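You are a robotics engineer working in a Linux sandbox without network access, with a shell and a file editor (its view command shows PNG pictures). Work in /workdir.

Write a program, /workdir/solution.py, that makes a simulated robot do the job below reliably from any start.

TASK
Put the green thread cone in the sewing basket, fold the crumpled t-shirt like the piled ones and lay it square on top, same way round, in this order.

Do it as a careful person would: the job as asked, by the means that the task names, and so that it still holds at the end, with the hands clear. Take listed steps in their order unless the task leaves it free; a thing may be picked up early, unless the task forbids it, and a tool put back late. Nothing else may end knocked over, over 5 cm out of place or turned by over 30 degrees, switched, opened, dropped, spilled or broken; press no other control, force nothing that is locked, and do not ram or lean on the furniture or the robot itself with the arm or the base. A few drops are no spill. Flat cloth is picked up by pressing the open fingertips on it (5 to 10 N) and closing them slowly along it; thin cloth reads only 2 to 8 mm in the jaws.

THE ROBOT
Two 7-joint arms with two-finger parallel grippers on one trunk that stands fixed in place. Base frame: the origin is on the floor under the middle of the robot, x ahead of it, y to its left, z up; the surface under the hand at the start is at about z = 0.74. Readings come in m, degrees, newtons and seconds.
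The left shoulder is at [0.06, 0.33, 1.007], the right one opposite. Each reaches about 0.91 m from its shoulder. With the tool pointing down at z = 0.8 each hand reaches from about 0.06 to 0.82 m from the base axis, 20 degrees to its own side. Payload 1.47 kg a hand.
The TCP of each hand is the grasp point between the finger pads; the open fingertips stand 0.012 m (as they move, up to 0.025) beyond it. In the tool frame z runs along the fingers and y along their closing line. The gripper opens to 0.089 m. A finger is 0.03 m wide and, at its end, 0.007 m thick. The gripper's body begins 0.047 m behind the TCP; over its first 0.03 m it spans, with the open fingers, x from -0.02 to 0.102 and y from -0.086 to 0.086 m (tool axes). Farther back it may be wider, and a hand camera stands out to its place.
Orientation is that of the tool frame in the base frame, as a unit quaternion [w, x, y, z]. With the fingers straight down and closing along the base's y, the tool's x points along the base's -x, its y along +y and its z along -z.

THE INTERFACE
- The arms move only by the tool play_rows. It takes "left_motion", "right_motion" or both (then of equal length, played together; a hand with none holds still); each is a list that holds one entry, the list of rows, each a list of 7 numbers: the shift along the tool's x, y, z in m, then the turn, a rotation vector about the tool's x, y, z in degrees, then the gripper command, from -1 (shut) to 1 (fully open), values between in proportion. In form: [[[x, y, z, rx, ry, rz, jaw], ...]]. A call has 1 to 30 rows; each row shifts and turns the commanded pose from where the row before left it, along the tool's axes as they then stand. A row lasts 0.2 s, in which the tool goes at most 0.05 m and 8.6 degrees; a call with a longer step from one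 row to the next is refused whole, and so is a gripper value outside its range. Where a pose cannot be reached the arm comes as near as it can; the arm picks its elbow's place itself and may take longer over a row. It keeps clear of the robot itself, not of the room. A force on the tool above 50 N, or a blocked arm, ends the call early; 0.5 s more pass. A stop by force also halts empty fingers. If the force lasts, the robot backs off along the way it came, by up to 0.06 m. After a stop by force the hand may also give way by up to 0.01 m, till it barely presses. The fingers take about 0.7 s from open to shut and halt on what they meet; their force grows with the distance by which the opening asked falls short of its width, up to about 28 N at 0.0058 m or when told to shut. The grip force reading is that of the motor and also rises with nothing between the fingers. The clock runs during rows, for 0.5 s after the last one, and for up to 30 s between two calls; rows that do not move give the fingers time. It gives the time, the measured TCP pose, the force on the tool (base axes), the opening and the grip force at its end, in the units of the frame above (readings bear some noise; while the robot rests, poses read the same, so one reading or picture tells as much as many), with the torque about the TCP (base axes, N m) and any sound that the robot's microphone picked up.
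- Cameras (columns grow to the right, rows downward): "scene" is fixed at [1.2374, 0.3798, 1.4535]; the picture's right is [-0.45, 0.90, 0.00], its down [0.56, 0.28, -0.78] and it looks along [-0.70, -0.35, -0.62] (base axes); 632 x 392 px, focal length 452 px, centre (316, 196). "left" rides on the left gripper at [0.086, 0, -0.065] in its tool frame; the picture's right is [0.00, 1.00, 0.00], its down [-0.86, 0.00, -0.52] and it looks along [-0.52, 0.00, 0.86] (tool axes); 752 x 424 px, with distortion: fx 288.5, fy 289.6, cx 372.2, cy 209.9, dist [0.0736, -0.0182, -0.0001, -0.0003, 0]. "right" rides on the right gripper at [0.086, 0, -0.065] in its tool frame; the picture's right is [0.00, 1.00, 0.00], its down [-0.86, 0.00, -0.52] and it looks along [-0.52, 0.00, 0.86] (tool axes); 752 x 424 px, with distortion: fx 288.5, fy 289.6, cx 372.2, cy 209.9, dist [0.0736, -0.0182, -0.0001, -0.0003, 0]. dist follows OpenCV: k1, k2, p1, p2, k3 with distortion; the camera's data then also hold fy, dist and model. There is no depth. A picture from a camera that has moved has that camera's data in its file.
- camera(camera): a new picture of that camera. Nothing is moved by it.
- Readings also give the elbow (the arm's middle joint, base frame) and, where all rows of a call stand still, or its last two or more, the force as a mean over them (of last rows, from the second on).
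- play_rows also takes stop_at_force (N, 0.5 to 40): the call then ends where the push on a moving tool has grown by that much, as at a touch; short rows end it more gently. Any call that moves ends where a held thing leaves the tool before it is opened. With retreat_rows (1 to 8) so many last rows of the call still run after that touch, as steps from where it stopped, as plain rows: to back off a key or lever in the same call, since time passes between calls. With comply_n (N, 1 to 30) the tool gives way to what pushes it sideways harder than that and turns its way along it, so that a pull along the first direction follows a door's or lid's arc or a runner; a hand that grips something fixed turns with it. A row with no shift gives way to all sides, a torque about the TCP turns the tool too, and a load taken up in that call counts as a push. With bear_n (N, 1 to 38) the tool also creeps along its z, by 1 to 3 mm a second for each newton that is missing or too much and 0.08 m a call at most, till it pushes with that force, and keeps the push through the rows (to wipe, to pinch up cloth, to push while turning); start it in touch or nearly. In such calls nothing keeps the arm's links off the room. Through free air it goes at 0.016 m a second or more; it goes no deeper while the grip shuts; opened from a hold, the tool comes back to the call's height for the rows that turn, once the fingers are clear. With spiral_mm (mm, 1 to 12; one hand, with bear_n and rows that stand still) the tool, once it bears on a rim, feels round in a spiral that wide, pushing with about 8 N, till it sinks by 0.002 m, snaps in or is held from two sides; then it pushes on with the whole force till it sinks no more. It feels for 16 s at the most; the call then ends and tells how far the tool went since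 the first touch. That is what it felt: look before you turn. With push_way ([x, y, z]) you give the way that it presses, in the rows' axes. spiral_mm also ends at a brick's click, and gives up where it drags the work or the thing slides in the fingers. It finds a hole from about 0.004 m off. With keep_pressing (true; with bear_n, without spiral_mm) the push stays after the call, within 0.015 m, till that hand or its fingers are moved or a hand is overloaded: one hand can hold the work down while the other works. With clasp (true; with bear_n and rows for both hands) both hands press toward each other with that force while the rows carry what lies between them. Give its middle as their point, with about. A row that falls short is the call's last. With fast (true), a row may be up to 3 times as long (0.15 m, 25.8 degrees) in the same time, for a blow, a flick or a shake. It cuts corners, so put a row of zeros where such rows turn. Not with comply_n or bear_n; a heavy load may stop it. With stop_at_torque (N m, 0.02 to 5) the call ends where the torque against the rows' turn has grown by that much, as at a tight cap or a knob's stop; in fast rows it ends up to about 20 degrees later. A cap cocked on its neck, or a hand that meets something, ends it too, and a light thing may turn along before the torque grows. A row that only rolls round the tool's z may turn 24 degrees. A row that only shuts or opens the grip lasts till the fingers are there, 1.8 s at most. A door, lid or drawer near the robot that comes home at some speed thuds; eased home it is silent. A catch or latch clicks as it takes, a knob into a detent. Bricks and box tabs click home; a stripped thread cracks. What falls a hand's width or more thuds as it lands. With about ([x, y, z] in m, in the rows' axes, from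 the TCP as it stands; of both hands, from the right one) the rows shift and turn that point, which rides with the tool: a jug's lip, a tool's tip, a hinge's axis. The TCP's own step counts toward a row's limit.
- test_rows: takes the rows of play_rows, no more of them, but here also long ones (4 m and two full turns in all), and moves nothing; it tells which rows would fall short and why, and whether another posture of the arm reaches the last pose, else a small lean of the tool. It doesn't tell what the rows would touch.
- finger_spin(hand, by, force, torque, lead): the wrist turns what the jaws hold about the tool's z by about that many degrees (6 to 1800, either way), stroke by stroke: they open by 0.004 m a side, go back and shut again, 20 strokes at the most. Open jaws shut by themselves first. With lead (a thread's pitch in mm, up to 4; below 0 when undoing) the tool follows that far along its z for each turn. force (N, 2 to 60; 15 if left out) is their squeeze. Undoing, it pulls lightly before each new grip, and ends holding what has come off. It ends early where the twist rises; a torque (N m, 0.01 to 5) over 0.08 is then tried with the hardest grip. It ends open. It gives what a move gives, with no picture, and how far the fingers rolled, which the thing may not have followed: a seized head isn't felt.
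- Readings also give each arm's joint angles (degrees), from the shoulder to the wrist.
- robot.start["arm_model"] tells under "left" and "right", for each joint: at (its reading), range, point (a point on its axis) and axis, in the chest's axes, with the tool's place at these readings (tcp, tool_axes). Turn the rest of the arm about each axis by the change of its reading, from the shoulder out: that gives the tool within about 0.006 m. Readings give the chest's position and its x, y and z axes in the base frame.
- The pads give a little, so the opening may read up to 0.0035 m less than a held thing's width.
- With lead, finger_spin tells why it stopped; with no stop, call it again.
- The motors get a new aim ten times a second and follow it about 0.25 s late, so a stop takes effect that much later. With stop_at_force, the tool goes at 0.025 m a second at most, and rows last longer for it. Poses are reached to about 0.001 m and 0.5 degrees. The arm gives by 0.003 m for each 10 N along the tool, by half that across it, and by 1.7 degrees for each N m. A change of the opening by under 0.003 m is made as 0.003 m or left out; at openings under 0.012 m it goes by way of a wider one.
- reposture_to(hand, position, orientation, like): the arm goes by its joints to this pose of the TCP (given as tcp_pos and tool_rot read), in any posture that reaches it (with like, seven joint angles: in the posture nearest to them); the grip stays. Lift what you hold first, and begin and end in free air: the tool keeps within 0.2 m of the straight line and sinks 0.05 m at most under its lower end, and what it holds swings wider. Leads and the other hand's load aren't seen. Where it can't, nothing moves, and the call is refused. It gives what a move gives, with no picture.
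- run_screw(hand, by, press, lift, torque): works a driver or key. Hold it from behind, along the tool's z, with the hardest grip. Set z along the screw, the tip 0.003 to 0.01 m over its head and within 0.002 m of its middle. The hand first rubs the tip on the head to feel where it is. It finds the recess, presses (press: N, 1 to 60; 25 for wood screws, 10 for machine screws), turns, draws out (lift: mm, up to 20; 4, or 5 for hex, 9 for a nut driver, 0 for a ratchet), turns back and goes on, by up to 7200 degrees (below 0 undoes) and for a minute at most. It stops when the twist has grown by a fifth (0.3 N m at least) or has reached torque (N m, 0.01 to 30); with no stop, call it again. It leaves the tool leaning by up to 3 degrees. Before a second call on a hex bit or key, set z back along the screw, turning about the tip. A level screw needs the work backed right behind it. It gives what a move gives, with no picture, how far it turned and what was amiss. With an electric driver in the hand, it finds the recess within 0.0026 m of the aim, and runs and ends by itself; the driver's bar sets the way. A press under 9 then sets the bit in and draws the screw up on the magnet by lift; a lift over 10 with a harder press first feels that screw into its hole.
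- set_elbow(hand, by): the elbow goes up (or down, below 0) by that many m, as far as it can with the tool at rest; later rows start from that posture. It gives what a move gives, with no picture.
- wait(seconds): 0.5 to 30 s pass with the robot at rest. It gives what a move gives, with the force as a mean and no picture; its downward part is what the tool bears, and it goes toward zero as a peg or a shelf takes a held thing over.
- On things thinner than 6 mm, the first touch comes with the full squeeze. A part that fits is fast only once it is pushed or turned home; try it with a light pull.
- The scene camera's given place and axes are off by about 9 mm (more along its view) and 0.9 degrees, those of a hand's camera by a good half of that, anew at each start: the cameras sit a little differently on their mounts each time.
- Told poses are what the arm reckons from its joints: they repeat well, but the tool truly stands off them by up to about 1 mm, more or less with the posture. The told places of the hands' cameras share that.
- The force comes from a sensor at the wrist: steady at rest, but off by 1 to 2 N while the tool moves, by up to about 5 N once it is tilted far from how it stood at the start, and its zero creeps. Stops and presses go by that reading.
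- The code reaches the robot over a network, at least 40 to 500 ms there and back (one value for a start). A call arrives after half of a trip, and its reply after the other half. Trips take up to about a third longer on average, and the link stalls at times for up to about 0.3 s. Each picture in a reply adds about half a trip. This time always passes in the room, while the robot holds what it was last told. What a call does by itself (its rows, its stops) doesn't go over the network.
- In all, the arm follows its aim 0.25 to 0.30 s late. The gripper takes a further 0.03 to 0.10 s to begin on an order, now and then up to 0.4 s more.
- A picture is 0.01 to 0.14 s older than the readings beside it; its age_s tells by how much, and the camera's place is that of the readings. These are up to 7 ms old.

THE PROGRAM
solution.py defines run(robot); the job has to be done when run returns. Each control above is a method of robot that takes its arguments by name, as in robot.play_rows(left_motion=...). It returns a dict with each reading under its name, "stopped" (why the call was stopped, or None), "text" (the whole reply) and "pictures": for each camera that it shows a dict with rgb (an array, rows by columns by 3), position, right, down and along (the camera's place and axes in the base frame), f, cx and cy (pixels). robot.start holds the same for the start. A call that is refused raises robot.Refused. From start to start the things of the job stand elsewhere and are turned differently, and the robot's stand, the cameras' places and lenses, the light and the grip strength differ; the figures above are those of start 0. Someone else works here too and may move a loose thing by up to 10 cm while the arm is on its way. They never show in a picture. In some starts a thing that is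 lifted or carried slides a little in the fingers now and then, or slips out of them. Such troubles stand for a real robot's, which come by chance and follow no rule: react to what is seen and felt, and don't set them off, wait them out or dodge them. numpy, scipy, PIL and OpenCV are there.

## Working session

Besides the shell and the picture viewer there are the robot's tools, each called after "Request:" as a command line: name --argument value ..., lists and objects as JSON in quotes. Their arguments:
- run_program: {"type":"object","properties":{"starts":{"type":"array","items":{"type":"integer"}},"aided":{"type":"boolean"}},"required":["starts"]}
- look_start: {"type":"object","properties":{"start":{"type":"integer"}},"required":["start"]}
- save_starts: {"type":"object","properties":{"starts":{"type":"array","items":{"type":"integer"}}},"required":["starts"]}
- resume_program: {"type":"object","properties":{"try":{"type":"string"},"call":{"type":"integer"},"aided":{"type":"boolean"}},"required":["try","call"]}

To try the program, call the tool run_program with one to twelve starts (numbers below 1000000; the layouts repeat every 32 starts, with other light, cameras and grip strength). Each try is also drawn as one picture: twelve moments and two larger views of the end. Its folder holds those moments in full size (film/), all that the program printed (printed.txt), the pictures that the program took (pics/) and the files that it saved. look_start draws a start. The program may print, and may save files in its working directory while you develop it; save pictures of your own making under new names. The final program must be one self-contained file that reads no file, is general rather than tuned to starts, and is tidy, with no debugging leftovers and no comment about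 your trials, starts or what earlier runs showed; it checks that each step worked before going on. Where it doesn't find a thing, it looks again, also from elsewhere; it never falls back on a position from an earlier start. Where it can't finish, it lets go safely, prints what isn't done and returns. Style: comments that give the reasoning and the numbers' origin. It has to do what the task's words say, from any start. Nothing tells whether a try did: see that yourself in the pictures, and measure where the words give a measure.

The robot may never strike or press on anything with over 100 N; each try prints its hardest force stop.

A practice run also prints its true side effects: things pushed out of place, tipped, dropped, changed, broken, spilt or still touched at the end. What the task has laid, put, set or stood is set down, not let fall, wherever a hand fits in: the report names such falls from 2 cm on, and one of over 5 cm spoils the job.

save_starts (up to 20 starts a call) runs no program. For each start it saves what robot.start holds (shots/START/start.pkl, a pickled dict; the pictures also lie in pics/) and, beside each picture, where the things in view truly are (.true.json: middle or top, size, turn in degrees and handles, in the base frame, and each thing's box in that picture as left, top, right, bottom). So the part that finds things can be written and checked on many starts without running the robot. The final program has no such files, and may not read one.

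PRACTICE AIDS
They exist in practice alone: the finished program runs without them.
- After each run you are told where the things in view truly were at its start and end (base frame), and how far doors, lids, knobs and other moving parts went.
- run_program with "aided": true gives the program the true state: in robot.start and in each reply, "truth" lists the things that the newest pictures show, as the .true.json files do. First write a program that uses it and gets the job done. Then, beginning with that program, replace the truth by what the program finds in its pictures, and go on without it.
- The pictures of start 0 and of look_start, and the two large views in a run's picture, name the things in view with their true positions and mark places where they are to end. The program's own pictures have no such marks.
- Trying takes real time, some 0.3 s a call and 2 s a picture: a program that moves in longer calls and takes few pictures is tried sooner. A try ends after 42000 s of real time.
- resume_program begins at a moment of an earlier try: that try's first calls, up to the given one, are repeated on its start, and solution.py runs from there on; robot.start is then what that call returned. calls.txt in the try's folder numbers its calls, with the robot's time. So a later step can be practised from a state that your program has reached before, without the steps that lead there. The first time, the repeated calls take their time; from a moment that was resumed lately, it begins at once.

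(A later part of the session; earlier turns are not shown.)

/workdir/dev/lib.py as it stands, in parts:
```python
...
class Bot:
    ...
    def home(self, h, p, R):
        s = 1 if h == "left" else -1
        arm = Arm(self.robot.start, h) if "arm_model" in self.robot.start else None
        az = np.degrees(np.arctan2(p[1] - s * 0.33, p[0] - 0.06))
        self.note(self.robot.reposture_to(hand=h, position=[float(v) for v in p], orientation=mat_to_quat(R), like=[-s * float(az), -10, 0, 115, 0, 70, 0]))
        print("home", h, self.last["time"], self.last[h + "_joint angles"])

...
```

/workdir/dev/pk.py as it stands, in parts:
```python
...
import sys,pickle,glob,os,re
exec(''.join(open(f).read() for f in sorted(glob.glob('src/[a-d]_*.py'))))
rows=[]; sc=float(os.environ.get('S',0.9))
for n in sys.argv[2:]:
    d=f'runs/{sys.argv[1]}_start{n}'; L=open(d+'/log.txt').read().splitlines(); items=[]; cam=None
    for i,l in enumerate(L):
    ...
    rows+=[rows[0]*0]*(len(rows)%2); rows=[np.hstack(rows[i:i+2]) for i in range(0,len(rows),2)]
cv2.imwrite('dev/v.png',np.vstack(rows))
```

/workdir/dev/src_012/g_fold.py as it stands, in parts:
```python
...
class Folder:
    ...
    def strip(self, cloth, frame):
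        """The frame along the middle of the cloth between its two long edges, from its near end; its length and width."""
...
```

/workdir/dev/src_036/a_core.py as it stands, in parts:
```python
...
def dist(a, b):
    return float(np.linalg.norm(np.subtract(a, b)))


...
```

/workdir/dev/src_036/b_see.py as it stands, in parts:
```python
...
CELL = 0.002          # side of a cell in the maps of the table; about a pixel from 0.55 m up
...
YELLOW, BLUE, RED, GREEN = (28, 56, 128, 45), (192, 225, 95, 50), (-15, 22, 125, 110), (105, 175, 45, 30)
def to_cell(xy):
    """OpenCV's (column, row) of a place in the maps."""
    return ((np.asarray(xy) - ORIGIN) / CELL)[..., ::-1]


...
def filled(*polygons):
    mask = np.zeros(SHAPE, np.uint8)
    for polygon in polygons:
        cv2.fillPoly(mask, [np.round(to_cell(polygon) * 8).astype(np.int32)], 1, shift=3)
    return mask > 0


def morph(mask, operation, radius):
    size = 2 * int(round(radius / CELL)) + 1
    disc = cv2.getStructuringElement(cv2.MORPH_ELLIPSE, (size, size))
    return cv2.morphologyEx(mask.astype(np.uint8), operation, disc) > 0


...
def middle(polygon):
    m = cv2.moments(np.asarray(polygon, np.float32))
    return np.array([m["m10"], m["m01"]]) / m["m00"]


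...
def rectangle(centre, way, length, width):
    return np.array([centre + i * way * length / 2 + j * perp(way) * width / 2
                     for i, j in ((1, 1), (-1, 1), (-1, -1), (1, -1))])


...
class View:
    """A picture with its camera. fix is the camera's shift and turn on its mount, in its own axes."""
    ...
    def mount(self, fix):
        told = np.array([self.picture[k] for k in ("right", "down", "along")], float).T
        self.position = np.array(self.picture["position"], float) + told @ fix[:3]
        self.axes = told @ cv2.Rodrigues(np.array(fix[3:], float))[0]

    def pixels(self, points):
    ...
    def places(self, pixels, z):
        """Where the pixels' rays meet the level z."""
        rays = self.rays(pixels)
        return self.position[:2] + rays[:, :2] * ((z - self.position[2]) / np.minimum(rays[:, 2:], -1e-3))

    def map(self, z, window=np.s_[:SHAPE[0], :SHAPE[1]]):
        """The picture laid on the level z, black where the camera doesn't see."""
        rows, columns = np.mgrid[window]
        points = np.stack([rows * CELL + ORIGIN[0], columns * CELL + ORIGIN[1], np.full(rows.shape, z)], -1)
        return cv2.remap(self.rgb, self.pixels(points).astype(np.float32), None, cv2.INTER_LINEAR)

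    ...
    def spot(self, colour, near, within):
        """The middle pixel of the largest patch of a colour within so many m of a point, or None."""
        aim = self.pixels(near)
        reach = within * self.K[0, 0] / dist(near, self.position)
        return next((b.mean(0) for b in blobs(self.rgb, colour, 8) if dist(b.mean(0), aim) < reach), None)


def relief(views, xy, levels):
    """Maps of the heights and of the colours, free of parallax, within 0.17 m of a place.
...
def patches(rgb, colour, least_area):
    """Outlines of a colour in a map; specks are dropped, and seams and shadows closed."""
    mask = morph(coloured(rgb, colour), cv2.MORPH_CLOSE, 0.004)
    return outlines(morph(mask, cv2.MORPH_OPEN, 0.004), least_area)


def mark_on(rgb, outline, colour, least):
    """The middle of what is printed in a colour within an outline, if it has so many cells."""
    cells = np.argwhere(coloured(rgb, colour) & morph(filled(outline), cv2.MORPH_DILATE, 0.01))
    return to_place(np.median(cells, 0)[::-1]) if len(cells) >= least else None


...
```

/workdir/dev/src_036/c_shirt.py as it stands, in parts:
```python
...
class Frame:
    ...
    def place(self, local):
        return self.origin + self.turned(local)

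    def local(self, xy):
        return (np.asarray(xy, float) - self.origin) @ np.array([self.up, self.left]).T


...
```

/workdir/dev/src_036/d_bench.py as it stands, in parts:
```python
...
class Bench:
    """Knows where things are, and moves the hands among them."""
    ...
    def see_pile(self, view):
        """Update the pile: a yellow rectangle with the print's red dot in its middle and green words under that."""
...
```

View /workdir/runs/036_start322/film.png

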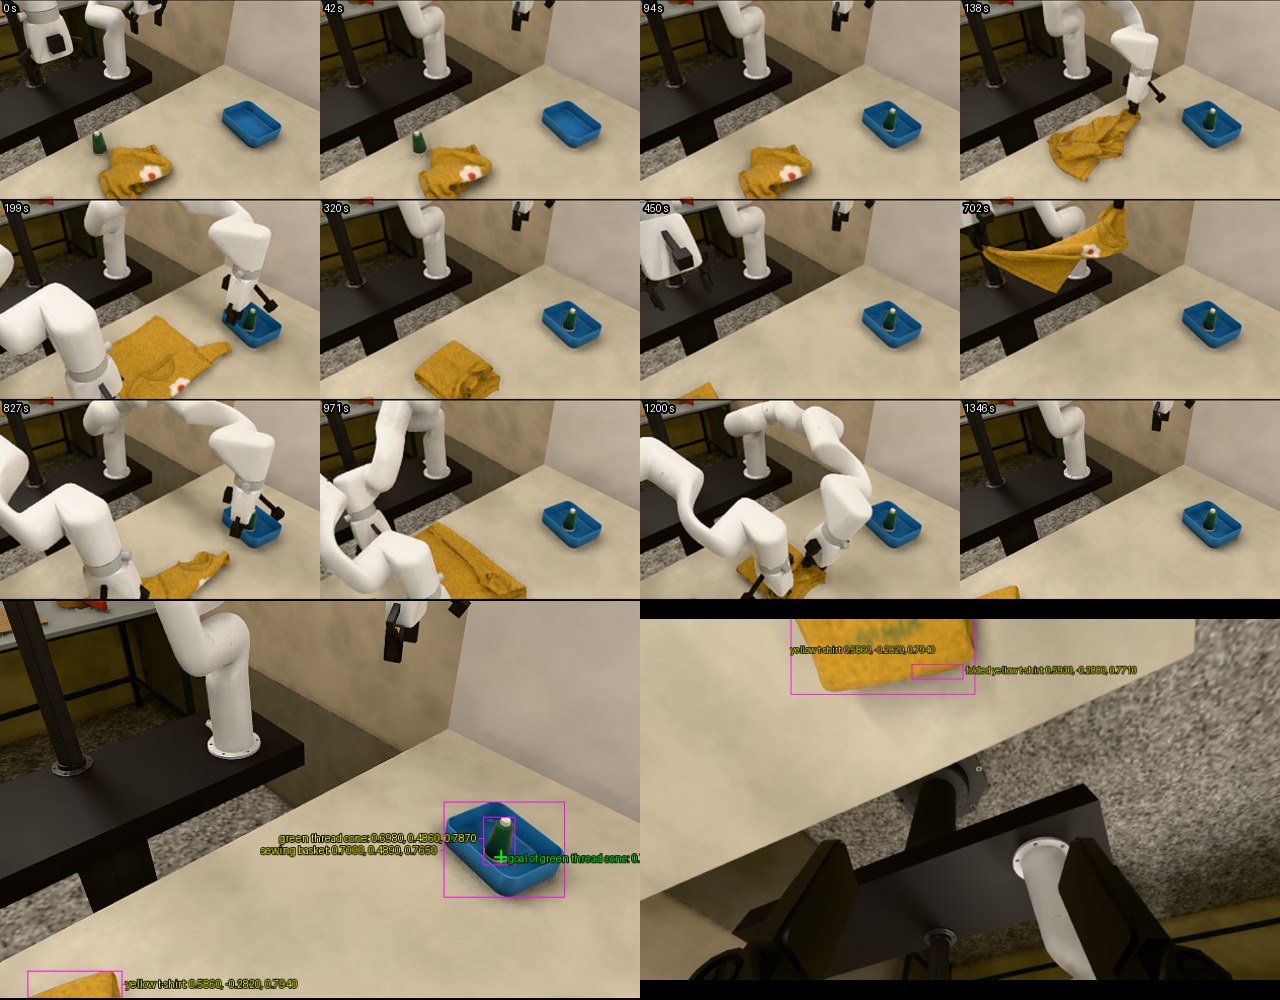

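```bash
cd /workdir; cat runs/036_start320/pics/354_right.json; echo; ls runs/036_start320/pics/*.png | xargs -n1 basename | tr '\n' ' '; echo; grep -c camera runs/036_start320/calls.txt; grep camera runs/036_start320/calls.txt | tr '\n' ';'; head -5 runs/036_start320/calls.txt; grep -v -E "play_rows$|camera$|test_rows$|reposture_to$" runs/036_start322/calls.txt | head
```

```text
{"position": [0.7343, -0.4497, 1.2384], "right": [0.0011, -1.0, -0.0009], "down": [-0.9736, -0.0013, 0.2284], "along": [-0.2284, 0.0006, -0.9736], "f": 288.5, "cx": 372.2, "cy": 209.9, "fy": 289.6, "dist": [0.0736, -0.0182, -0.0001, -0.0003, 0], "model": "radial", "age_s": 0.053}
000_left.png 000_right.png 000_scene.png 006_left.png 009_right.png 013_right.png 016_right.png 021_right.png 024_right.png 028_right.png 031_right.png 036_right.png 039_right.png 043_right.png 047_right.png 051_right.png 054_right.png 059_right.png 064_left.png 071_left.png 079_right.png 084_left.png 087_left.png 092_right.png 107_right.png 122_right.png 137_right.png 149_right.png 158_right.png 172_right.png 186_right.png 200_right.png 214_right.png 228_right.png 243_right.png 259_right.png 272_right.png 284_right.png 288_right.png 306_right.png 314_right.png 335_right.png 338_right.png 341_right.png 345_right.png 354_right.png 
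43
5 9.6 s camera;8 11.7 s camera;11 13.5 s camera;14 16.2 s camera;18 20.8 s camera;21 23.2 s camera;24 26.4 s camera;27 29.6 s camera;31 33.0 s camera;34 36.4 s camera;37 39.0 s camera;41 44.0 s camera;44 45.7 s camera;47 47.5 s camera;51 51.2 s camera;55 57.4 s camera;60 69.5 s camera;67 79.7 s camera;71 83.9 s camera;74 85.9 s camera;78 90.8 s camera;90 111.6 s camera;102 136.5 s camera;114 162.7 s camera;124 184.8 s camera;132 195.9 s camera;144 223.2 s camera;156 252.2 s camera;168 281.6 s camera;180 306.6 s camera;193 338.6 s camera;206 364.7 s camera;221 395.4 s camera;233 420.7 s camera;244 445.1 s camera;247 448.6 s camera;264 489.9 s camera;271 500.6 s camera;291 550.9 s camera;294 552.7 s camera;297 554.5 s camera;300 557.5 s camera;309 577.1 s camera;1 4.2 s reposture_to
2 7.5 s reposture_to
3 7.5 s test_rows
4 9.6 s play_rows
5 9.6 s camera
```

```bash
cd /workdir; cat > dev/tf.py <<'EOF'
# usage: tf.py run starts... : for tidy runs; replays calibration offline, measures the last stereo inspection(s) of the stack
import sys,glob,os,json
exec(''.join(open(f).read() for f in sorted(glob.glob('src/[a-d]_*.py'))))
def load(f):
    p=json.load(open(f[:-4]+'.json')); p['rgb']=cv2.imread(f)[:,:,::-1].copy(); return p
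def crop(m,fr,sc=1.5):
    r,c=np.mgrid[:int(160*sc),:int(136*sc)]
    xy=fr.place(np.stack([0.16-r*CELL/sc,0.136-c*CELL/sc],-1))
    return cv2.remap(m,to_cell(xy).astype(np.float32),None,cv2.INTER_LINEAR)
rows=[]
for n in sys.argv[2:]:
    d=f'runs/{sys.argv[1]}_start{n}'
    fs=[f for f in sorted(glob.glob(d+'/pics/*.png'),key=lambda f:int(os.path.basename(f).split('_')[0])) if '/000_' not in f]
    calls=[l.split() for l in open(d+'/calls.txt') if l.strip().endswith('camera')]
    assert len(calls)==len(fs),(len(calls),len(fs))
    T=[float(c[1]) for c in calls]
    b=Bench.__new__(Bench); b.table=0.74; b.pile_level=0.775; b.pile=None
    P=[load(f) for f in fs]; right=[i for i,f in enumerate(fs) if 'right' in f]
    k=0
    while not b.see_pile(View(P[right[k]])): k+=1
    dot=np.r_[b.pile.dot,b.pile_level]; seen=[]
    for i in right[k+1:k+8]:
        v=View(P[i]); px=v.spot(RED,dot,0.04)
        if px is not None: seen.append((v,px))
    def misses(x):
        for v,_ in seen: v.mount(x[:6])
        return np.r_[np.ravel([v.pixels(x[6:])-p for v,p in seen])/0.5,x[:3]/0.005,x[3:6]/0.01,(x[6:]-dot)/0.02]
    x=least_squares(misses,np.r_[np.zeros(6),dot],loss='soft_l1',x_scale=0.01).x; fix=x[:6]; lv=b.pile_level=x[8]
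    b.see_pile(View(P[right[k+8]],fix)); home=b.pile
    pos=[np.array(p['position']) for p in P]
    tri=[i for i in range(right[k+9],len(P)-2) if T[i+2]-T[i]<7 and 0.07<pos[i][1]-pos[i+1][1]<0.135 and 0.07<pos[i+1][1]-pos[i+2][1]<0.135]
    inside={j for i in tri for j in (i,i+1,i+2)}
    row=[]
    for t in tri:
        j=t-1
        while j in inside or j not in right or not b.see_pile(View(P[j],fix)): j-=1
        pile=b.pile; fr=pile.frame
        h,rgb=relief([View(p,fix) for p in P[t:t+3]],pile.centre,np.arange(0.736,lv+0.08,0.002))
        o=min(patches(rgb,YELLOW,0.02),key=lambda o:dist(middle(o),pile.centre)); dt=mark_on(rgb,o,RED,15)
        loc=fr.local(o); far=h[filled(rectangle(fr.place((0.065,0)),fr.up,0.06,pile.width-0.04))]-lv; al=h[filled(rectangle(fr.origin,fr.up,pile.length-0.03,pile.width-0.04))]-lv
        print(n,'t=%4.0f'%T[t],'over: crease %.3f collar %.3f right %.3f left %.3f'%(-loc[:,0].min()-pile.length/2,loc[:,0].max()-pile.length/2,-loc[:,1].min()-pile.width/2,loc[:,1].max()-pile.width/2),
          'dot',dt is not None and (fr.local(dt)-fr.local(pile.dot)).round(3),'far',np.percentile(far,[50,95]).round(3),'all',np.percentile(al,[50,95]).round(3),'slid %.2f'%dist(pile.centre,home.centre))
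        col=cv2.applyColorMap(np.clip((h-lv+0.015)/0.07*255,0,255).astype(np.uint8),cv2.COLORMAP_JET)
        a,c=crop(rgb[:,:,::-1].copy(),fr),crop(col,fr); cv2.putText(a,'%s'%n,(2,11),0,0.42,(0,0,0),1,cv2.LINE_AA)
        row=[crop(View(P[j],fix).map(lv)[:,:,::-1].copy(),fr),a,c]
    if row: rows.append(np.hstack(row))
rows+=[rows[0]*0]*(len(rows)%2)
cv2.imwrite('dev/v.png',np.vstack([np.hstack(rows[i:i+2]) for i in range(0,len(rows),2)]))
EOF
python3 dev/tf.py 036 320 321 322 323 324 325 326 327 328 329 330 331
```

```text
320 t= 551 over: crease -0.004 collar 0.008 right 0.003 left 0.006 dot [ 0.009 -0.003] far [0.03  0.036] all [0.032 0.038] slid 0.24
321 t= 578 over: crease 0.009 collar -0.007 right 0.013 left -0.005 dot [0. 0.] far [0.027 0.035] all [0.031 0.037] slid 0.01
322 t= 424 over: crease -0.010 collar 0.032 right 0.013 left -0.003 dot [0.038 0.007] far [0.031 0.033] all [0.033 0.039] slid 0.06
322 t= 450 over: crease -0.011 collar 0.032 right 0.015 left -0.003 dot [0.039 0.009] far [0.029 0.033] all [0.031 0.039] slid 0.06
322 t=1318 over: crease 0.001 collar 0.011 right 0.008 left -0.000 dot [0.006 0.001] far [0.029 0.035] all [0.031 0.039] slid 0.07
323 t= 556 over: crease 0.003 collar 0.005 right 0.007 left 0.008 dot [0.003 0.005] far [0.025 0.033] all [0.029 0.035] slid 0.14
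324 t=  53 over: crease 0.000 collar 0.008 right 0.002 left -0.006 dot [0.    0.002] far [-0.003  0.005] all [-0.001  0.011] slid 0.00
324 t= 537 over: crease 0.013 collar -0.004 right 0.004 left -0.006 dot [ 0.015 -0.001] far [0.029 0.039] all [0.033 0.039] slid 0.13
325 t=  43 over: crease 0.007 collar 0.001 right 0.018 left -0.005 dot [-0.001 -0.002] far [-0.01  0.03] all [-0.004  0.014] slid 0.01
325 t= 720 over: crease 0.005 collar -0.005 right 0.005 left -0.005 dot [ 0.01  -0.002] far [0.03  0.036] all [0.032 0.04 ] slid 0.05
327 t= 415 over: crease 0.001 collar -0.002 right 0.006 left 0.000 dot [0.011 0.004] far [0.025 0.029] all [0.031 0.037] slid 0.01
328 t= 607 over: crease 0.013 collar -0.001 right 0.018 left 0.002 dot [-0.005 -0.007] far [0.025 0.029] all [0.027 0.037] slid 0.00
330 t=  50 over: crease 0.004 collar 0.012 right 0.001 left -0.001 dot [ 0.001 -0.002] far [-0.002  0.008] all [0.   0.01] slid 0.00
330 t= 760 over: crease 0.019 collar 0.008 right 0.006 left 0.003 dot [ 0.004 -0.002] far [0.028 0.038] all [0.032 0.038] slid 0.10
331 t= 487 over: crease 0.005 collar 0.013 right 0.008 left 0.007 dot [0.014 0.008] far [0.027 0.033] all [0.031 0.035] slid 0.00
```

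View /workdir/dev/v.png

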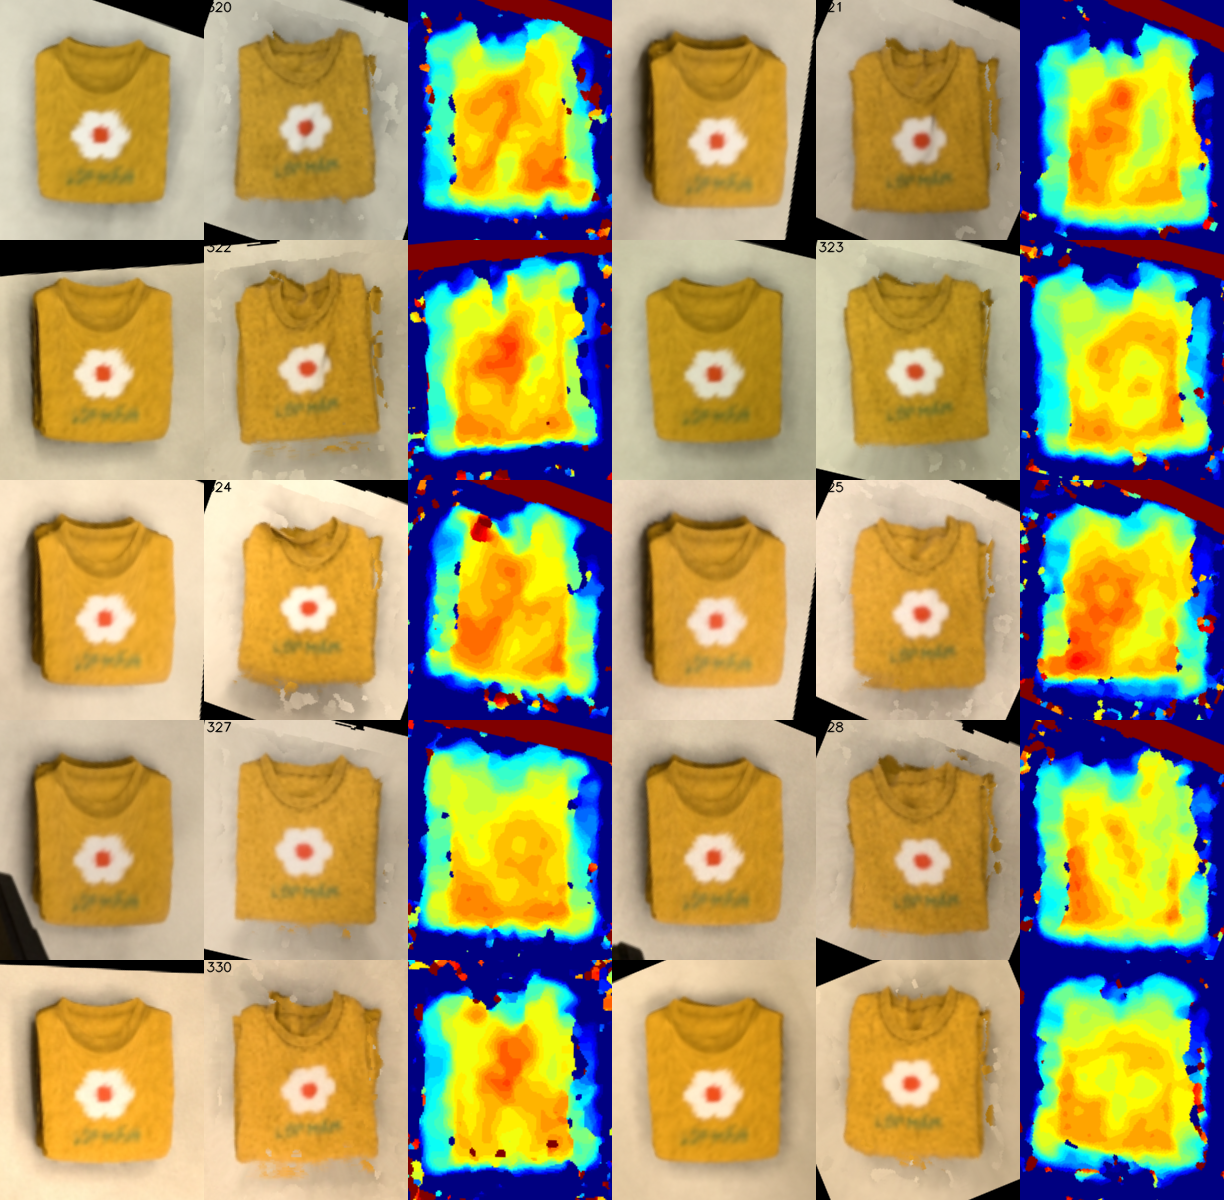

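```bash
cd /workdir; python3 - <<'EOF'
s=open('dev/tf.py').read()
s=s.replace("pos=[np.array(p['position']) for p in P]","pos=[View(p).places([(372.2,134)],0.74)[0] for p in P]")
s=s.replace("range(right[k+9],len(P)-2) if T[i+2]-T[i]<7","range(right[k+9],len(P)-2) if T[i]>200 and T[i+2]-T[i]<14")
open('dev/tf.py','w').write(s)
EOF
python3 dev/tf.py 036 326 329; grep camera runs/036_start326/calls.txt | tail -12;  grep camera runs/036_start329/calls.txt | tail -6
```

```text
326 t= 980 over: crease 0.018 collar -0.006 right 0.004 left -0.002 dot [-0.005  0.004] far [0.025 0.035] all [0.029 0.037] slid 0.08
329 t= 431 over: crease -0.002 collar -0.009 right 0.012 left 0.001 dot [ 0.018 -0.006] far [0.026 0.034] all [0.03  0.036] slid 0.01
350 761.6 s camera
363 793.8 s camera
375 825.1 s camera
387 854.8 s camera
391 861.5 s camera
409 905.9 s camera
416 919.6 s camera
438 979.9 s camera
441 983.0 s camera
445 987.8 s camera
448 991.2 s camera
457 1012.6 s camera
173 330.5 s camera
184 359.6 s camera
191 372.7 s camera
214 431.1 s camera
218 436.1 s camera
221 438.5 s camera
```

View /workdir/dev/v.png

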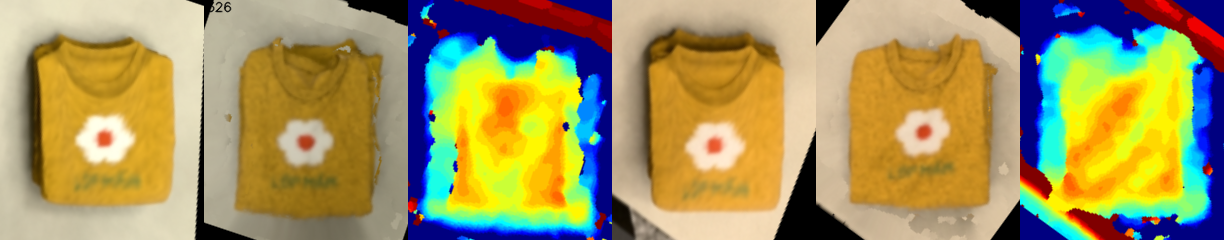

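```bash
cd /workdir; ls -ld --time-style=full-iso runs/036_start32[0-9] runs/036_start33? | awk '{print $7,$9}'; cat > dev/sheet.py <<'EOF'
import sys,glob,os,cv2,numpy as np
d=f'runs/{sys.argv[1]}_start{sys.argv[2]}'; t0,t1=float(sys.argv[3]),float(sys.argv[4])
fs=[f for f in sorted(glob.glob(d+'/pics/*.png'),key=lambda f:int(os.path.basename(f).split('_')[0])) if '/000_' not in f]
calls=[l.split() for l in open(d+'/calls.txt') if l.strip().endswith('camera')]
ims=[]
for f,c in zip(fs,calls):
    if t0<=float(c[1])<=t1:
        im=cv2.resize(cv2.imread(f)[:330,90:660],(228,132),interpolation=cv2.INTER_AREA); cv2.putText(im,'%s %.0fs'%(c[0],float(c[1])),(2,12),0,0.42,(0,0,255),1,cv2.LINE_AA); ims.append(im)
ims+=[ims[0]*0]*(-len(ims)%6)
cv2.imwrite(sys.argv[5] if len(sys.argv)>5 else 'dev/v.png',np.vstack([np.hstack(ims[i:i+6]) for i in range(0,len(ims),6)]))
EOF
python3 dev/sheet.py 036 322 380 1400 dev/s1.png; python3 dev/sheet.py 036 326 36 1400 dev/s2.png
python3 - <<'EOF'
import glob,os,cv2,numpy as np
ims=[]
for n,t in ((322,1318),(324,537),(330,760),(328,607),(326,980),(321,578)):
    d=f'runs/036_start{n}'
    fs=[f for f in sorted(glob.glob(d+'/pics/*.png'),key=lambda f:int(os.path.basename(f).split('_')[0])) if '/000_' not in f]
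    T=[float(l.split()[1]) for l in open(d+'/calls.txt') if l.strip().endswith('camera')]
    i=int(np.argmin(np.abs(np.array(T)-t)))+1
    im=cv2.resize(cv2.imread(fs[i])[20:270,250:500],None,fx=1.8,fy=1.8,interpolation=cv2.INTER_CUBIC); cv2.putText(im,str(n),(2,14),0,0.5,(0,0,255),1); ims.append(im)
cv2.imwrite('dev/v.png',np.vstack([np.hstack(ims[:3]),np.hstack(ims[3:])]))
EOF
```

```text
05:39:34.834584183 runs/036_start320
05:41:37.350590040 runs/036_start321
06:40:40.462759423 runs/036_start322
05:37:29.510578192 runs/036_start323
05:32:07.586562802 runs/036_start324
05:55:46.854630652 runs/036_start325
06:09:00.610668598 runs/036_start326
05:19:13.166525780 runs/036_start327
05:36:06.202574209 runs/036_start328
05:18:47.774524566 runs/036_start329
05:55:28.082629755 runs/036_start330
05:29:45.898556028 runs/036_start331
```

View /workdir/dev/v.png

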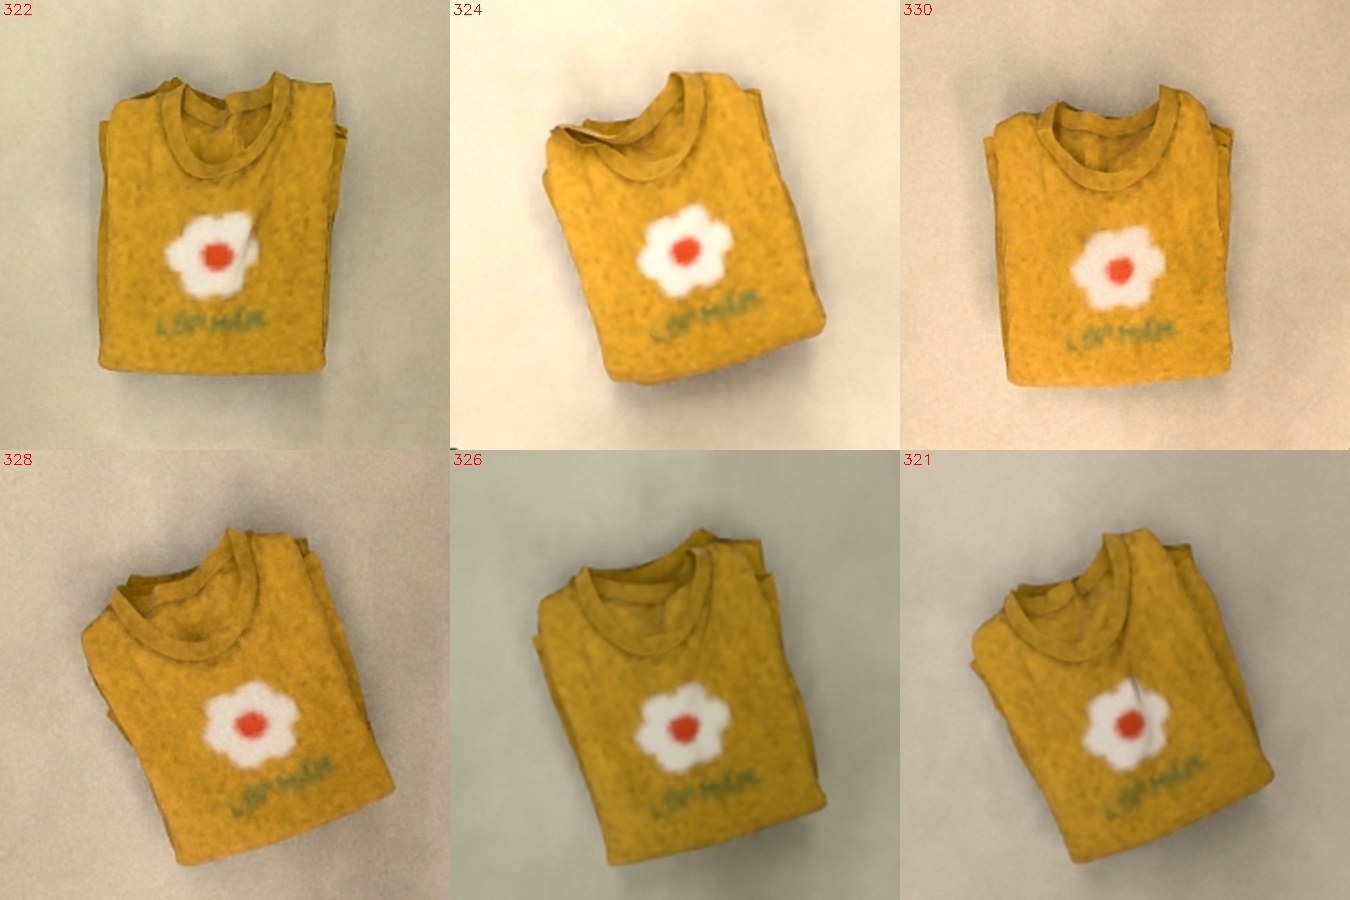

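View /workdir/dev/s1.png

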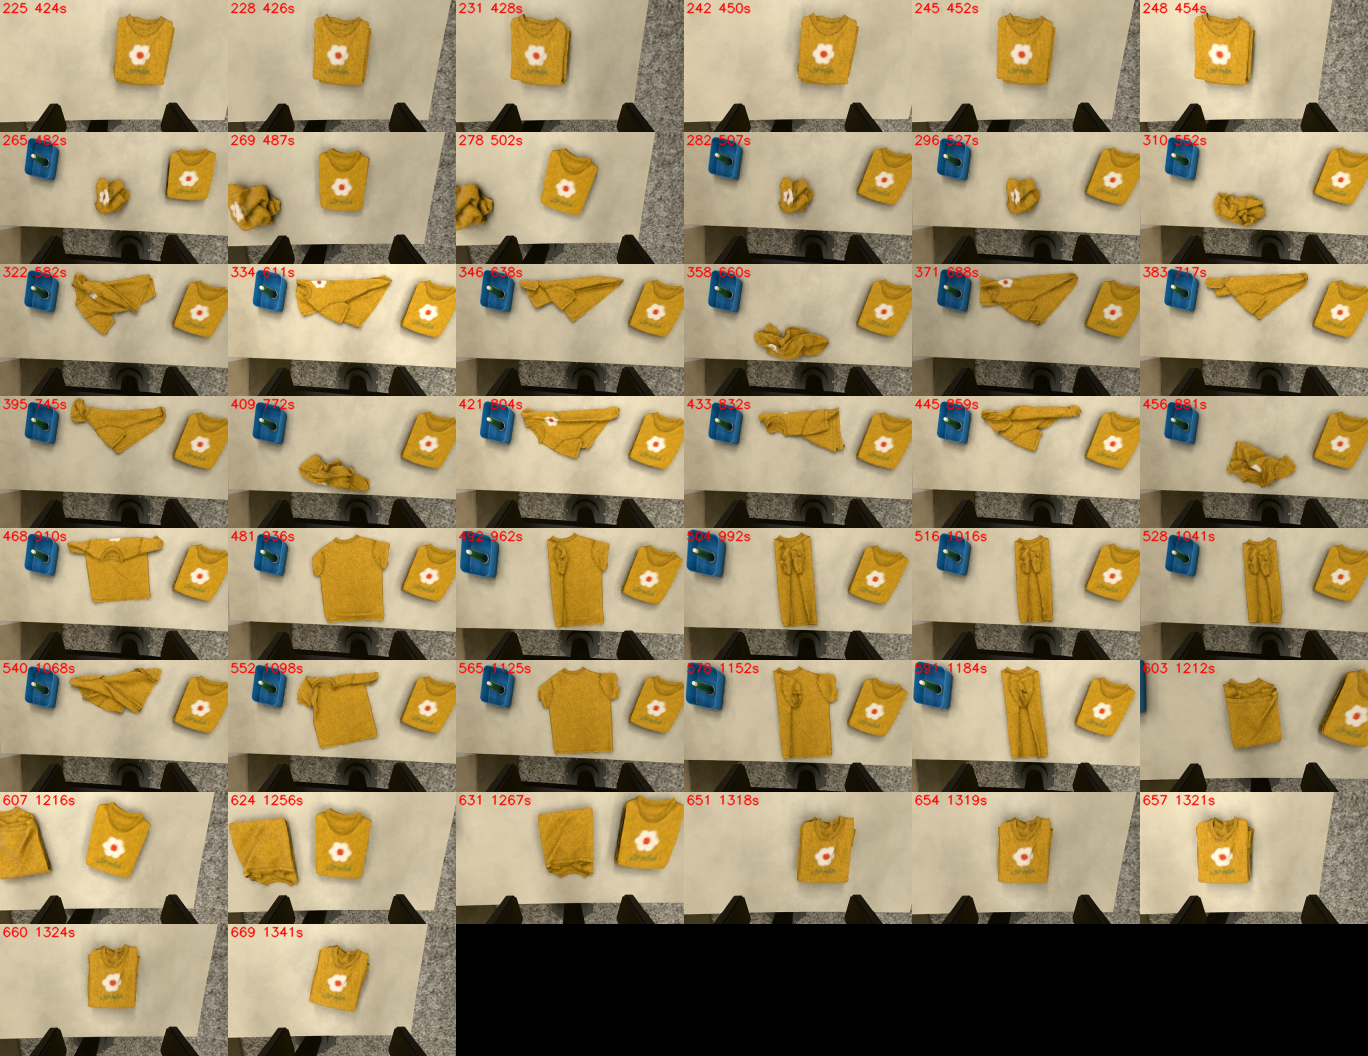

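View /workdir/dev/s2.png

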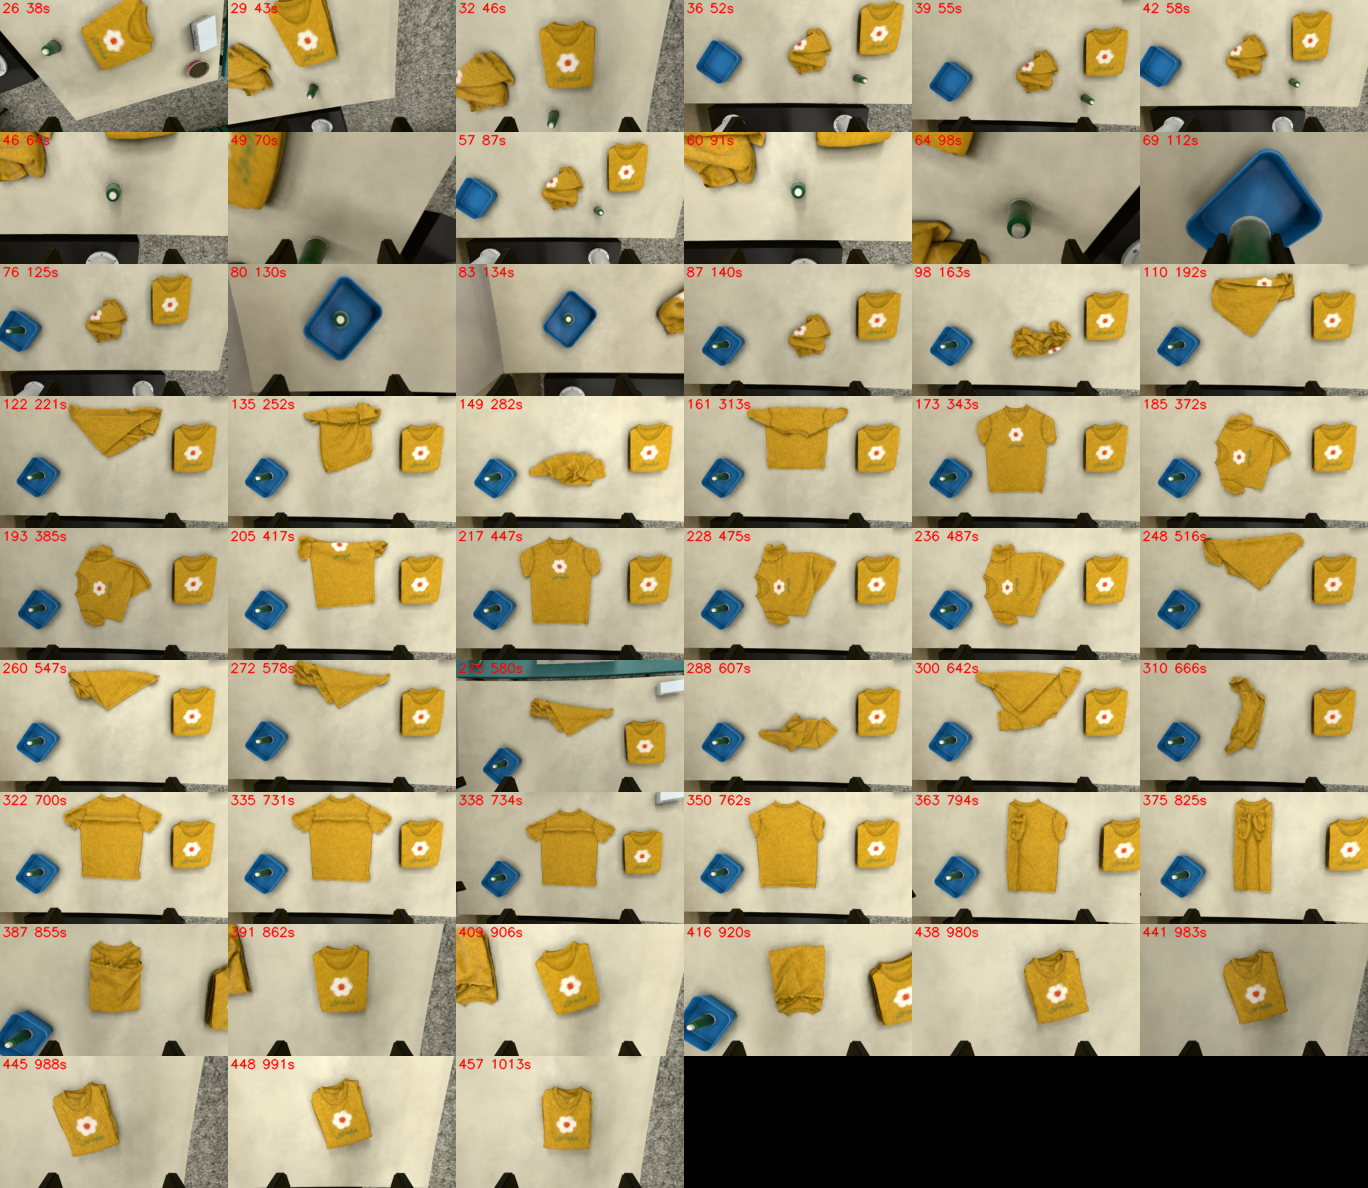

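```bash
cd /workdir; sed -n '282,297p;503,530p' runs/036_start322/calls.txt | tr '\n' ';'; echo; for s in 320 321 322 323 324 325 326 327 328 329 330 331; do echo "$s reposture pairs: $(awk '/reposture_to/{printf "%s ", $1}' runs/036_start$s/calls.txt)"; done
python3 - <<'EOF'
import glob,os,cv2,numpy as np
d='runs/036_start322'
fs=[f for f in sorted(glob.glob(d+'/pics/*.png'),key=lambda f:int(os.path.basename(f).split('_')[0])) if '/000_' not in f]
C=[int(l.split()[0]) for l in open(d+'/calls.txt') if l.strip().endswith('camera')]
ims=[]
for c in (282,296,310,504,516,528):
    im=cv2.resize(cv2.imread(fs[C.index(c)])[0:320,230:530],None,fx=1.5,fy=1.5,interpolation=cv2.INTER_CUBIC); cv2.putText(im,str(c),(2,14),0,0.5,(0,0,255),1); ims.append(im)
cv2.imwrite('dev/v.png',np.vstack([np.hstack(ims[:3]),np.hstack(ims[3:])]))
EOF
```

```text
282 507.2 s camera;283 507.9 s test_rows;284 510.8 s play_rows;285 510.9 s test_rows;286 512.6 s play_rows;287 514.0 s play_rows;288 515.6 s play_rows;289 517.9 s play_rows;290 519.8 s reposture_to;291 521.0 s play_rows;292 521.9 s reposture_to;293 522.0 s test_rows;294 525.1 s play_rows;295 526.6 s reposture_to;296 526.7 s camera;297 527.4 s test_rows;503 991.4 s play_rows;504 991.5 s camera;505 992.9 s test_rows;506 997.5 s play_rows;507 999.0 s play_rows;508 1000.4 s play_rows;509 1002.8 s play_rows;510 1005.8 s reposture_to;511 1008.2 s play_rows;512 1011.1 s reposture_to;513 1011.3 s test_rows;514 1014.3 s play_rows;515 1015.8 s reposture_to;516 1015.9 s camera;517 1016.4 s test_rows;518 1021.3 s play_rows;519 1022.8 s play_rows;520 1024.0 s play_rows;521 1026.3 s play_rows;522 1029.3 s reposture_to;523 1032.4 s play_rows;524 1035.0 s reposture_to;525 1035.2 s test_rows;526 1039.0 s play_rows;527 1040.5 s reposture_to;528 1040.6 s camera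;529 1041.1 s test_rows;530 1045.1 s play_rows;
320 reposture pairs: 1 2 17 30 40 50 54 66 70 77 126 128 131 177 192 205 215 218 219 230 243 270 311 313 
321 reposture pairs: 1 2 29 36 49 61 118 179 181 184 219 220 232 244 250 261 268 280 294 300 302 
322 reposture pairs: 1 2 32 36 49 61 62 67 74 78 87 91 100 137 148 149 161 174 180 198 250 252 264 268 281 290 292 295 299 309 370 398 408 480 491 501 510 512 515 522 524 527 564 575 576 588 600 606 630 671 673 
323 reposture pairs: 1 2 35 48 60 64 71 94 164 176 200 203 214 227 228 232 233 252 300 302 
324 reposture pairs: 1 2 14 36 49 61 62 66 73 132 179 180 191 204 208 226 233 245 259 277 279 
325 reposture pairs: 1 2 29 36 49 56 58 61 68 80 84 91 114 149 183 186 187 191 193 196 236 246 247 293 296 306 319 345 357 371 389 391 
326 reposture pairs: 1 2 35 45 51 53 56 63 75 79 86 134 138 148 182 187 189 192 227 230 232 235 278 287 334 359 362 372 385 386 390 408 415 427 444 459 461 
327 reposture pairs: 1 2 32 36 49 61 65 72 73 78 88 89 94 103 104 151 154 165 177 193 200 212 229 232 234 
328 reposture pairs: 1 2 32 36 55 57 60 61 127 128 141 143 146 171 184 186 189 201 216 227 237 240 250 256 266 273 302 304 
329 reposture pairs: 1 2 26 36 49 61 71 116 140 143 154 167 168 172 183 190 203 217 223 225 
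330 reposture pairs: 1 2 32 36 37 51 63 155 157 160 161 202 212 213 261 274 275 308 320 326 344 391 393 
331 reposture pairs: 1 2 32 36 49 61 82 94 131 144 146 149 174 185 186 197 209 225 258 261 263 
```

View /workdir/dev/v.png

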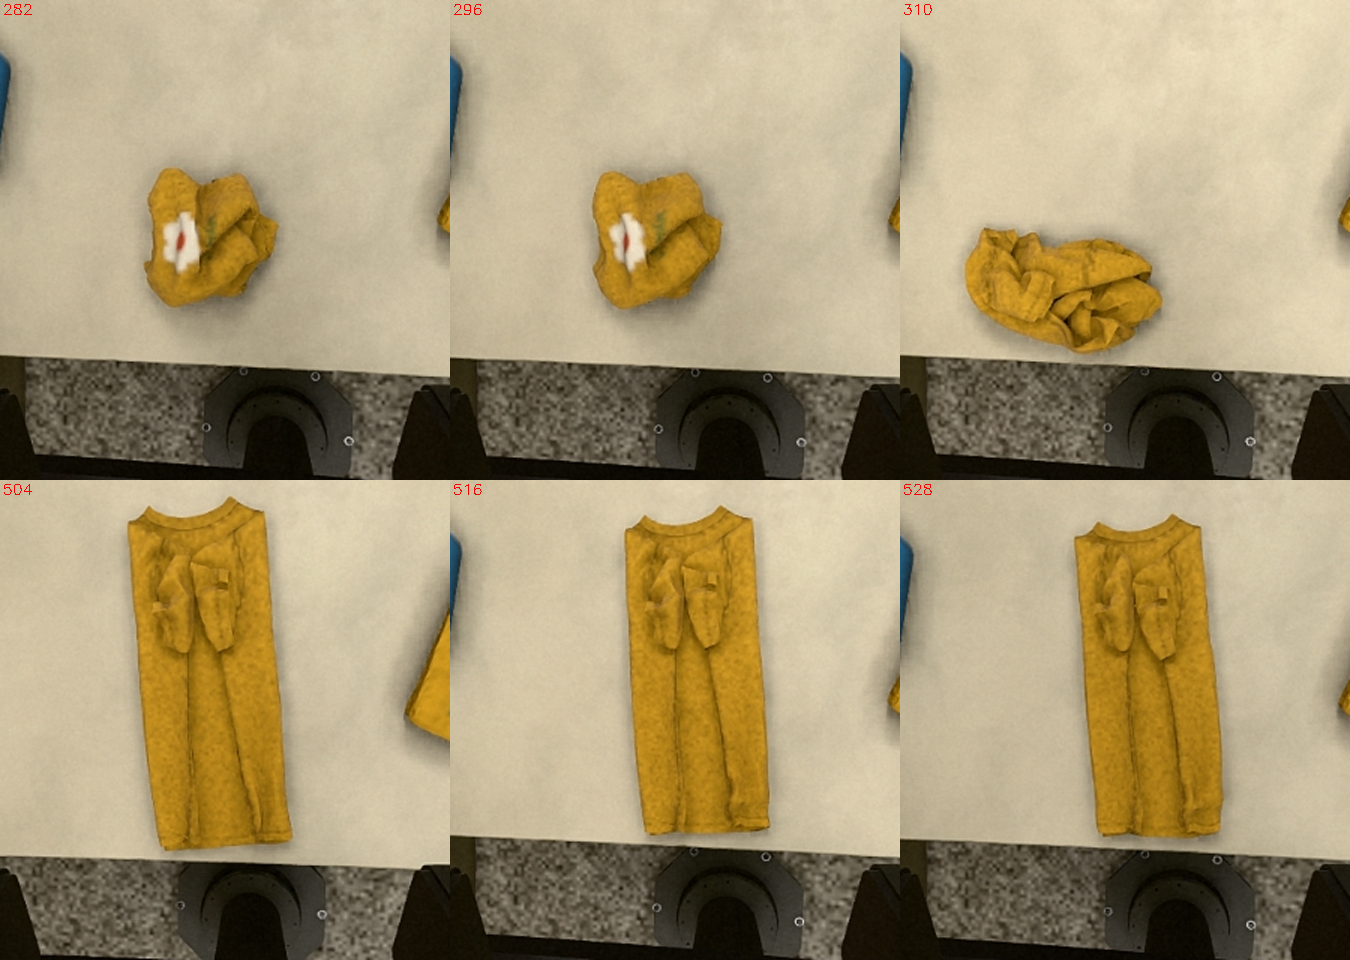

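```bash
cd /workdir; python3 - <<'EOF'
s=open('dev/tf.py').read()
s=s.replace("        col=cv2.applyColorMap","        z=filled(rectangle(fr.place((0.09,0)),fr.up,0.06,pile.width-0.04))&morph(filled(o),cv2.MORPH_ERODE,0.004); print('     curl cm2',[round(float(((h-lv>t)&z).sum()*0.04),1) for t in (0.04,0.045,0.05)])\n        col=cv2.applyColorMap")
open('dev/tf.py','w').write(s)
s=open('dev/fl.py').read()
s=s.replace("        col=cv2.applyColorMap","        z=filled(rectangle(fr.place((0.09,0)),fr.up,0.06,pile.width-0.04))&morph(filled(o),cv2.MORPH_ERODE,0.004); print('     curl cm2',[round(float(((h-lv>t)&z).sum()*0.04),1) for t in (0.04,0.045,0.05)])\n        col=cv2.applyColorMap")
open('dev/fl.py','w').write(s)
EOF
python3 dev/tf.py 036 320 321 322 323 324 325 326 327 328 329 330 331 | cut -c1-40 | paste - -; S=$(ls -d runs/029_* | sed 's/.*start//' | grep -v '^77$'); N=2 TWO=1 python3 dev/fl.py 029 $S | awk 'NR%2{printf "%s %s ", $1,$2; next}{print}'
```

```text
320 t= 551 over: crease -0.004 collar 0.	     curl cm2 [0.0, 0.0, 0.0]
321 t= 578 over: crease 0.009 collar -0.	     curl cm2 [0.0, 0.0, 0.0]
322 t= 424 over: crease -0.010 collar 0.	     curl cm2 [0.0, 0.0, 0.0]
322 t= 450 over: crease -0.011 collar 0.	     curl cm2 [0.0, 0.0, 0.0]
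322 t=1318 over: crease 0.001 collar 0.0	     curl cm2 [0.0, 0.0, 0.0]
323 t= 556 over: crease 0.003 collar 0.0	     curl cm2 [0.0, 0.0, 0.0]
324 t= 537 over: crease 0.013 collar -0.	     curl cm2 [3.5, 2.8, 0.3]
325 t= 720 over: crease 0.005 collar -0.	     curl cm2 [0.0, 0.0, 0.0]
326 t= 980 over: crease 0.018 collar -0.	     curl cm2 [1.0, 1.0, 1.0]
327 t= 415 over: crease 0.001 collar -0.	     curl cm2 [0.0, 0.0, 0.0]
328 t= 607 over: crease 0.013 collar -0.	     curl cm2 [0.0, 0.0, 0.0]
329 t= 431 over: crease -0.002 collar -0	     curl cm2 [0.0, 0.0, 0.0]
330 t= 760 over: crease 0.019 collar 0.0	     curl cm2 [0.0, 0.0, 0.0]
331 t= 487 over: crease 0.005 collar 0.0	     curl cm2 [0.0, 0.0, 0.0]
64 0      curl cm2 [10.1, 4.3, 0.6]
64 1      curl cm2 [0.0, 0.0, 0.0]
65 0      curl cm2 [17.2, 2.8, 1.1]
65 1      curl cm2 [0.0, 0.0, 0.0]
67 0      curl cm2 [17.2, 3.5, 2.6]
67 1      curl cm2 [0.0, 0.0, 0.0]
68 0      curl cm2 [27.8, 16.8, 6.0]
68 1      curl cm2 [0.1, 0.0, 0.0]
71 0      curl cm2 [32.3, 27.4, 14.6]
71 1      curl cm2 [0.0, 0.0, 0.0]
71 2      curl cm2 [0.0, 0.0, 0.0]
71 3      curl cm2 [20.2, 5.8, 0.0]
71 4      curl cm2 [0.0, 0.0, 0.0]
80 0      curl cm2 [22.0, 14.2, 6.8]
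80 1      curl cm2 [0.0, 0.0, 0.0]
80 2      curl cm2 [0.0, 0.0, 0.0]
80 3      curl cm2 [7.9, 0.5, 0.0]
80 4      curl cm2 [0.0, 0.0, 0.0]
81 0      curl cm2 [19.5, 4.8, 0.1]
81 1      curl cm2 [0.0, 0.0, 0.0]
83 0      curl cm2 [29.1, 11.0, 1.3]
83 1      curl cm2 [0.0, 0.0, 0.0]
91 0      curl cm2 [11.2, 4.2, 1.0]
91 1      curl cm2 [13.2, 10.2, 3.3]
91 2      curl cm2 [0.0, 0.0, 0.0]
91 3      curl cm2 [9.8, 6.5, 0.4]
91 4      curl cm2 [0.0, 0.0, 0.0]
92 0      curl cm2 [15.4, 8.8, 5.2]
92 1      curl cm2 [0.0, 0.0, 0.0]
95 0      curl cm2 [28.6, 22.3, 10.2]
95 1      curl cm2 [0.0, 0.0, 0.0]
95 2      curl cm2 [0.0, 0.0, 0.0]
95 3      curl cm2 [9.7, 4.4, 1.9]
95 4      curl cm2 [0.3, 0.3, 0.3]
```

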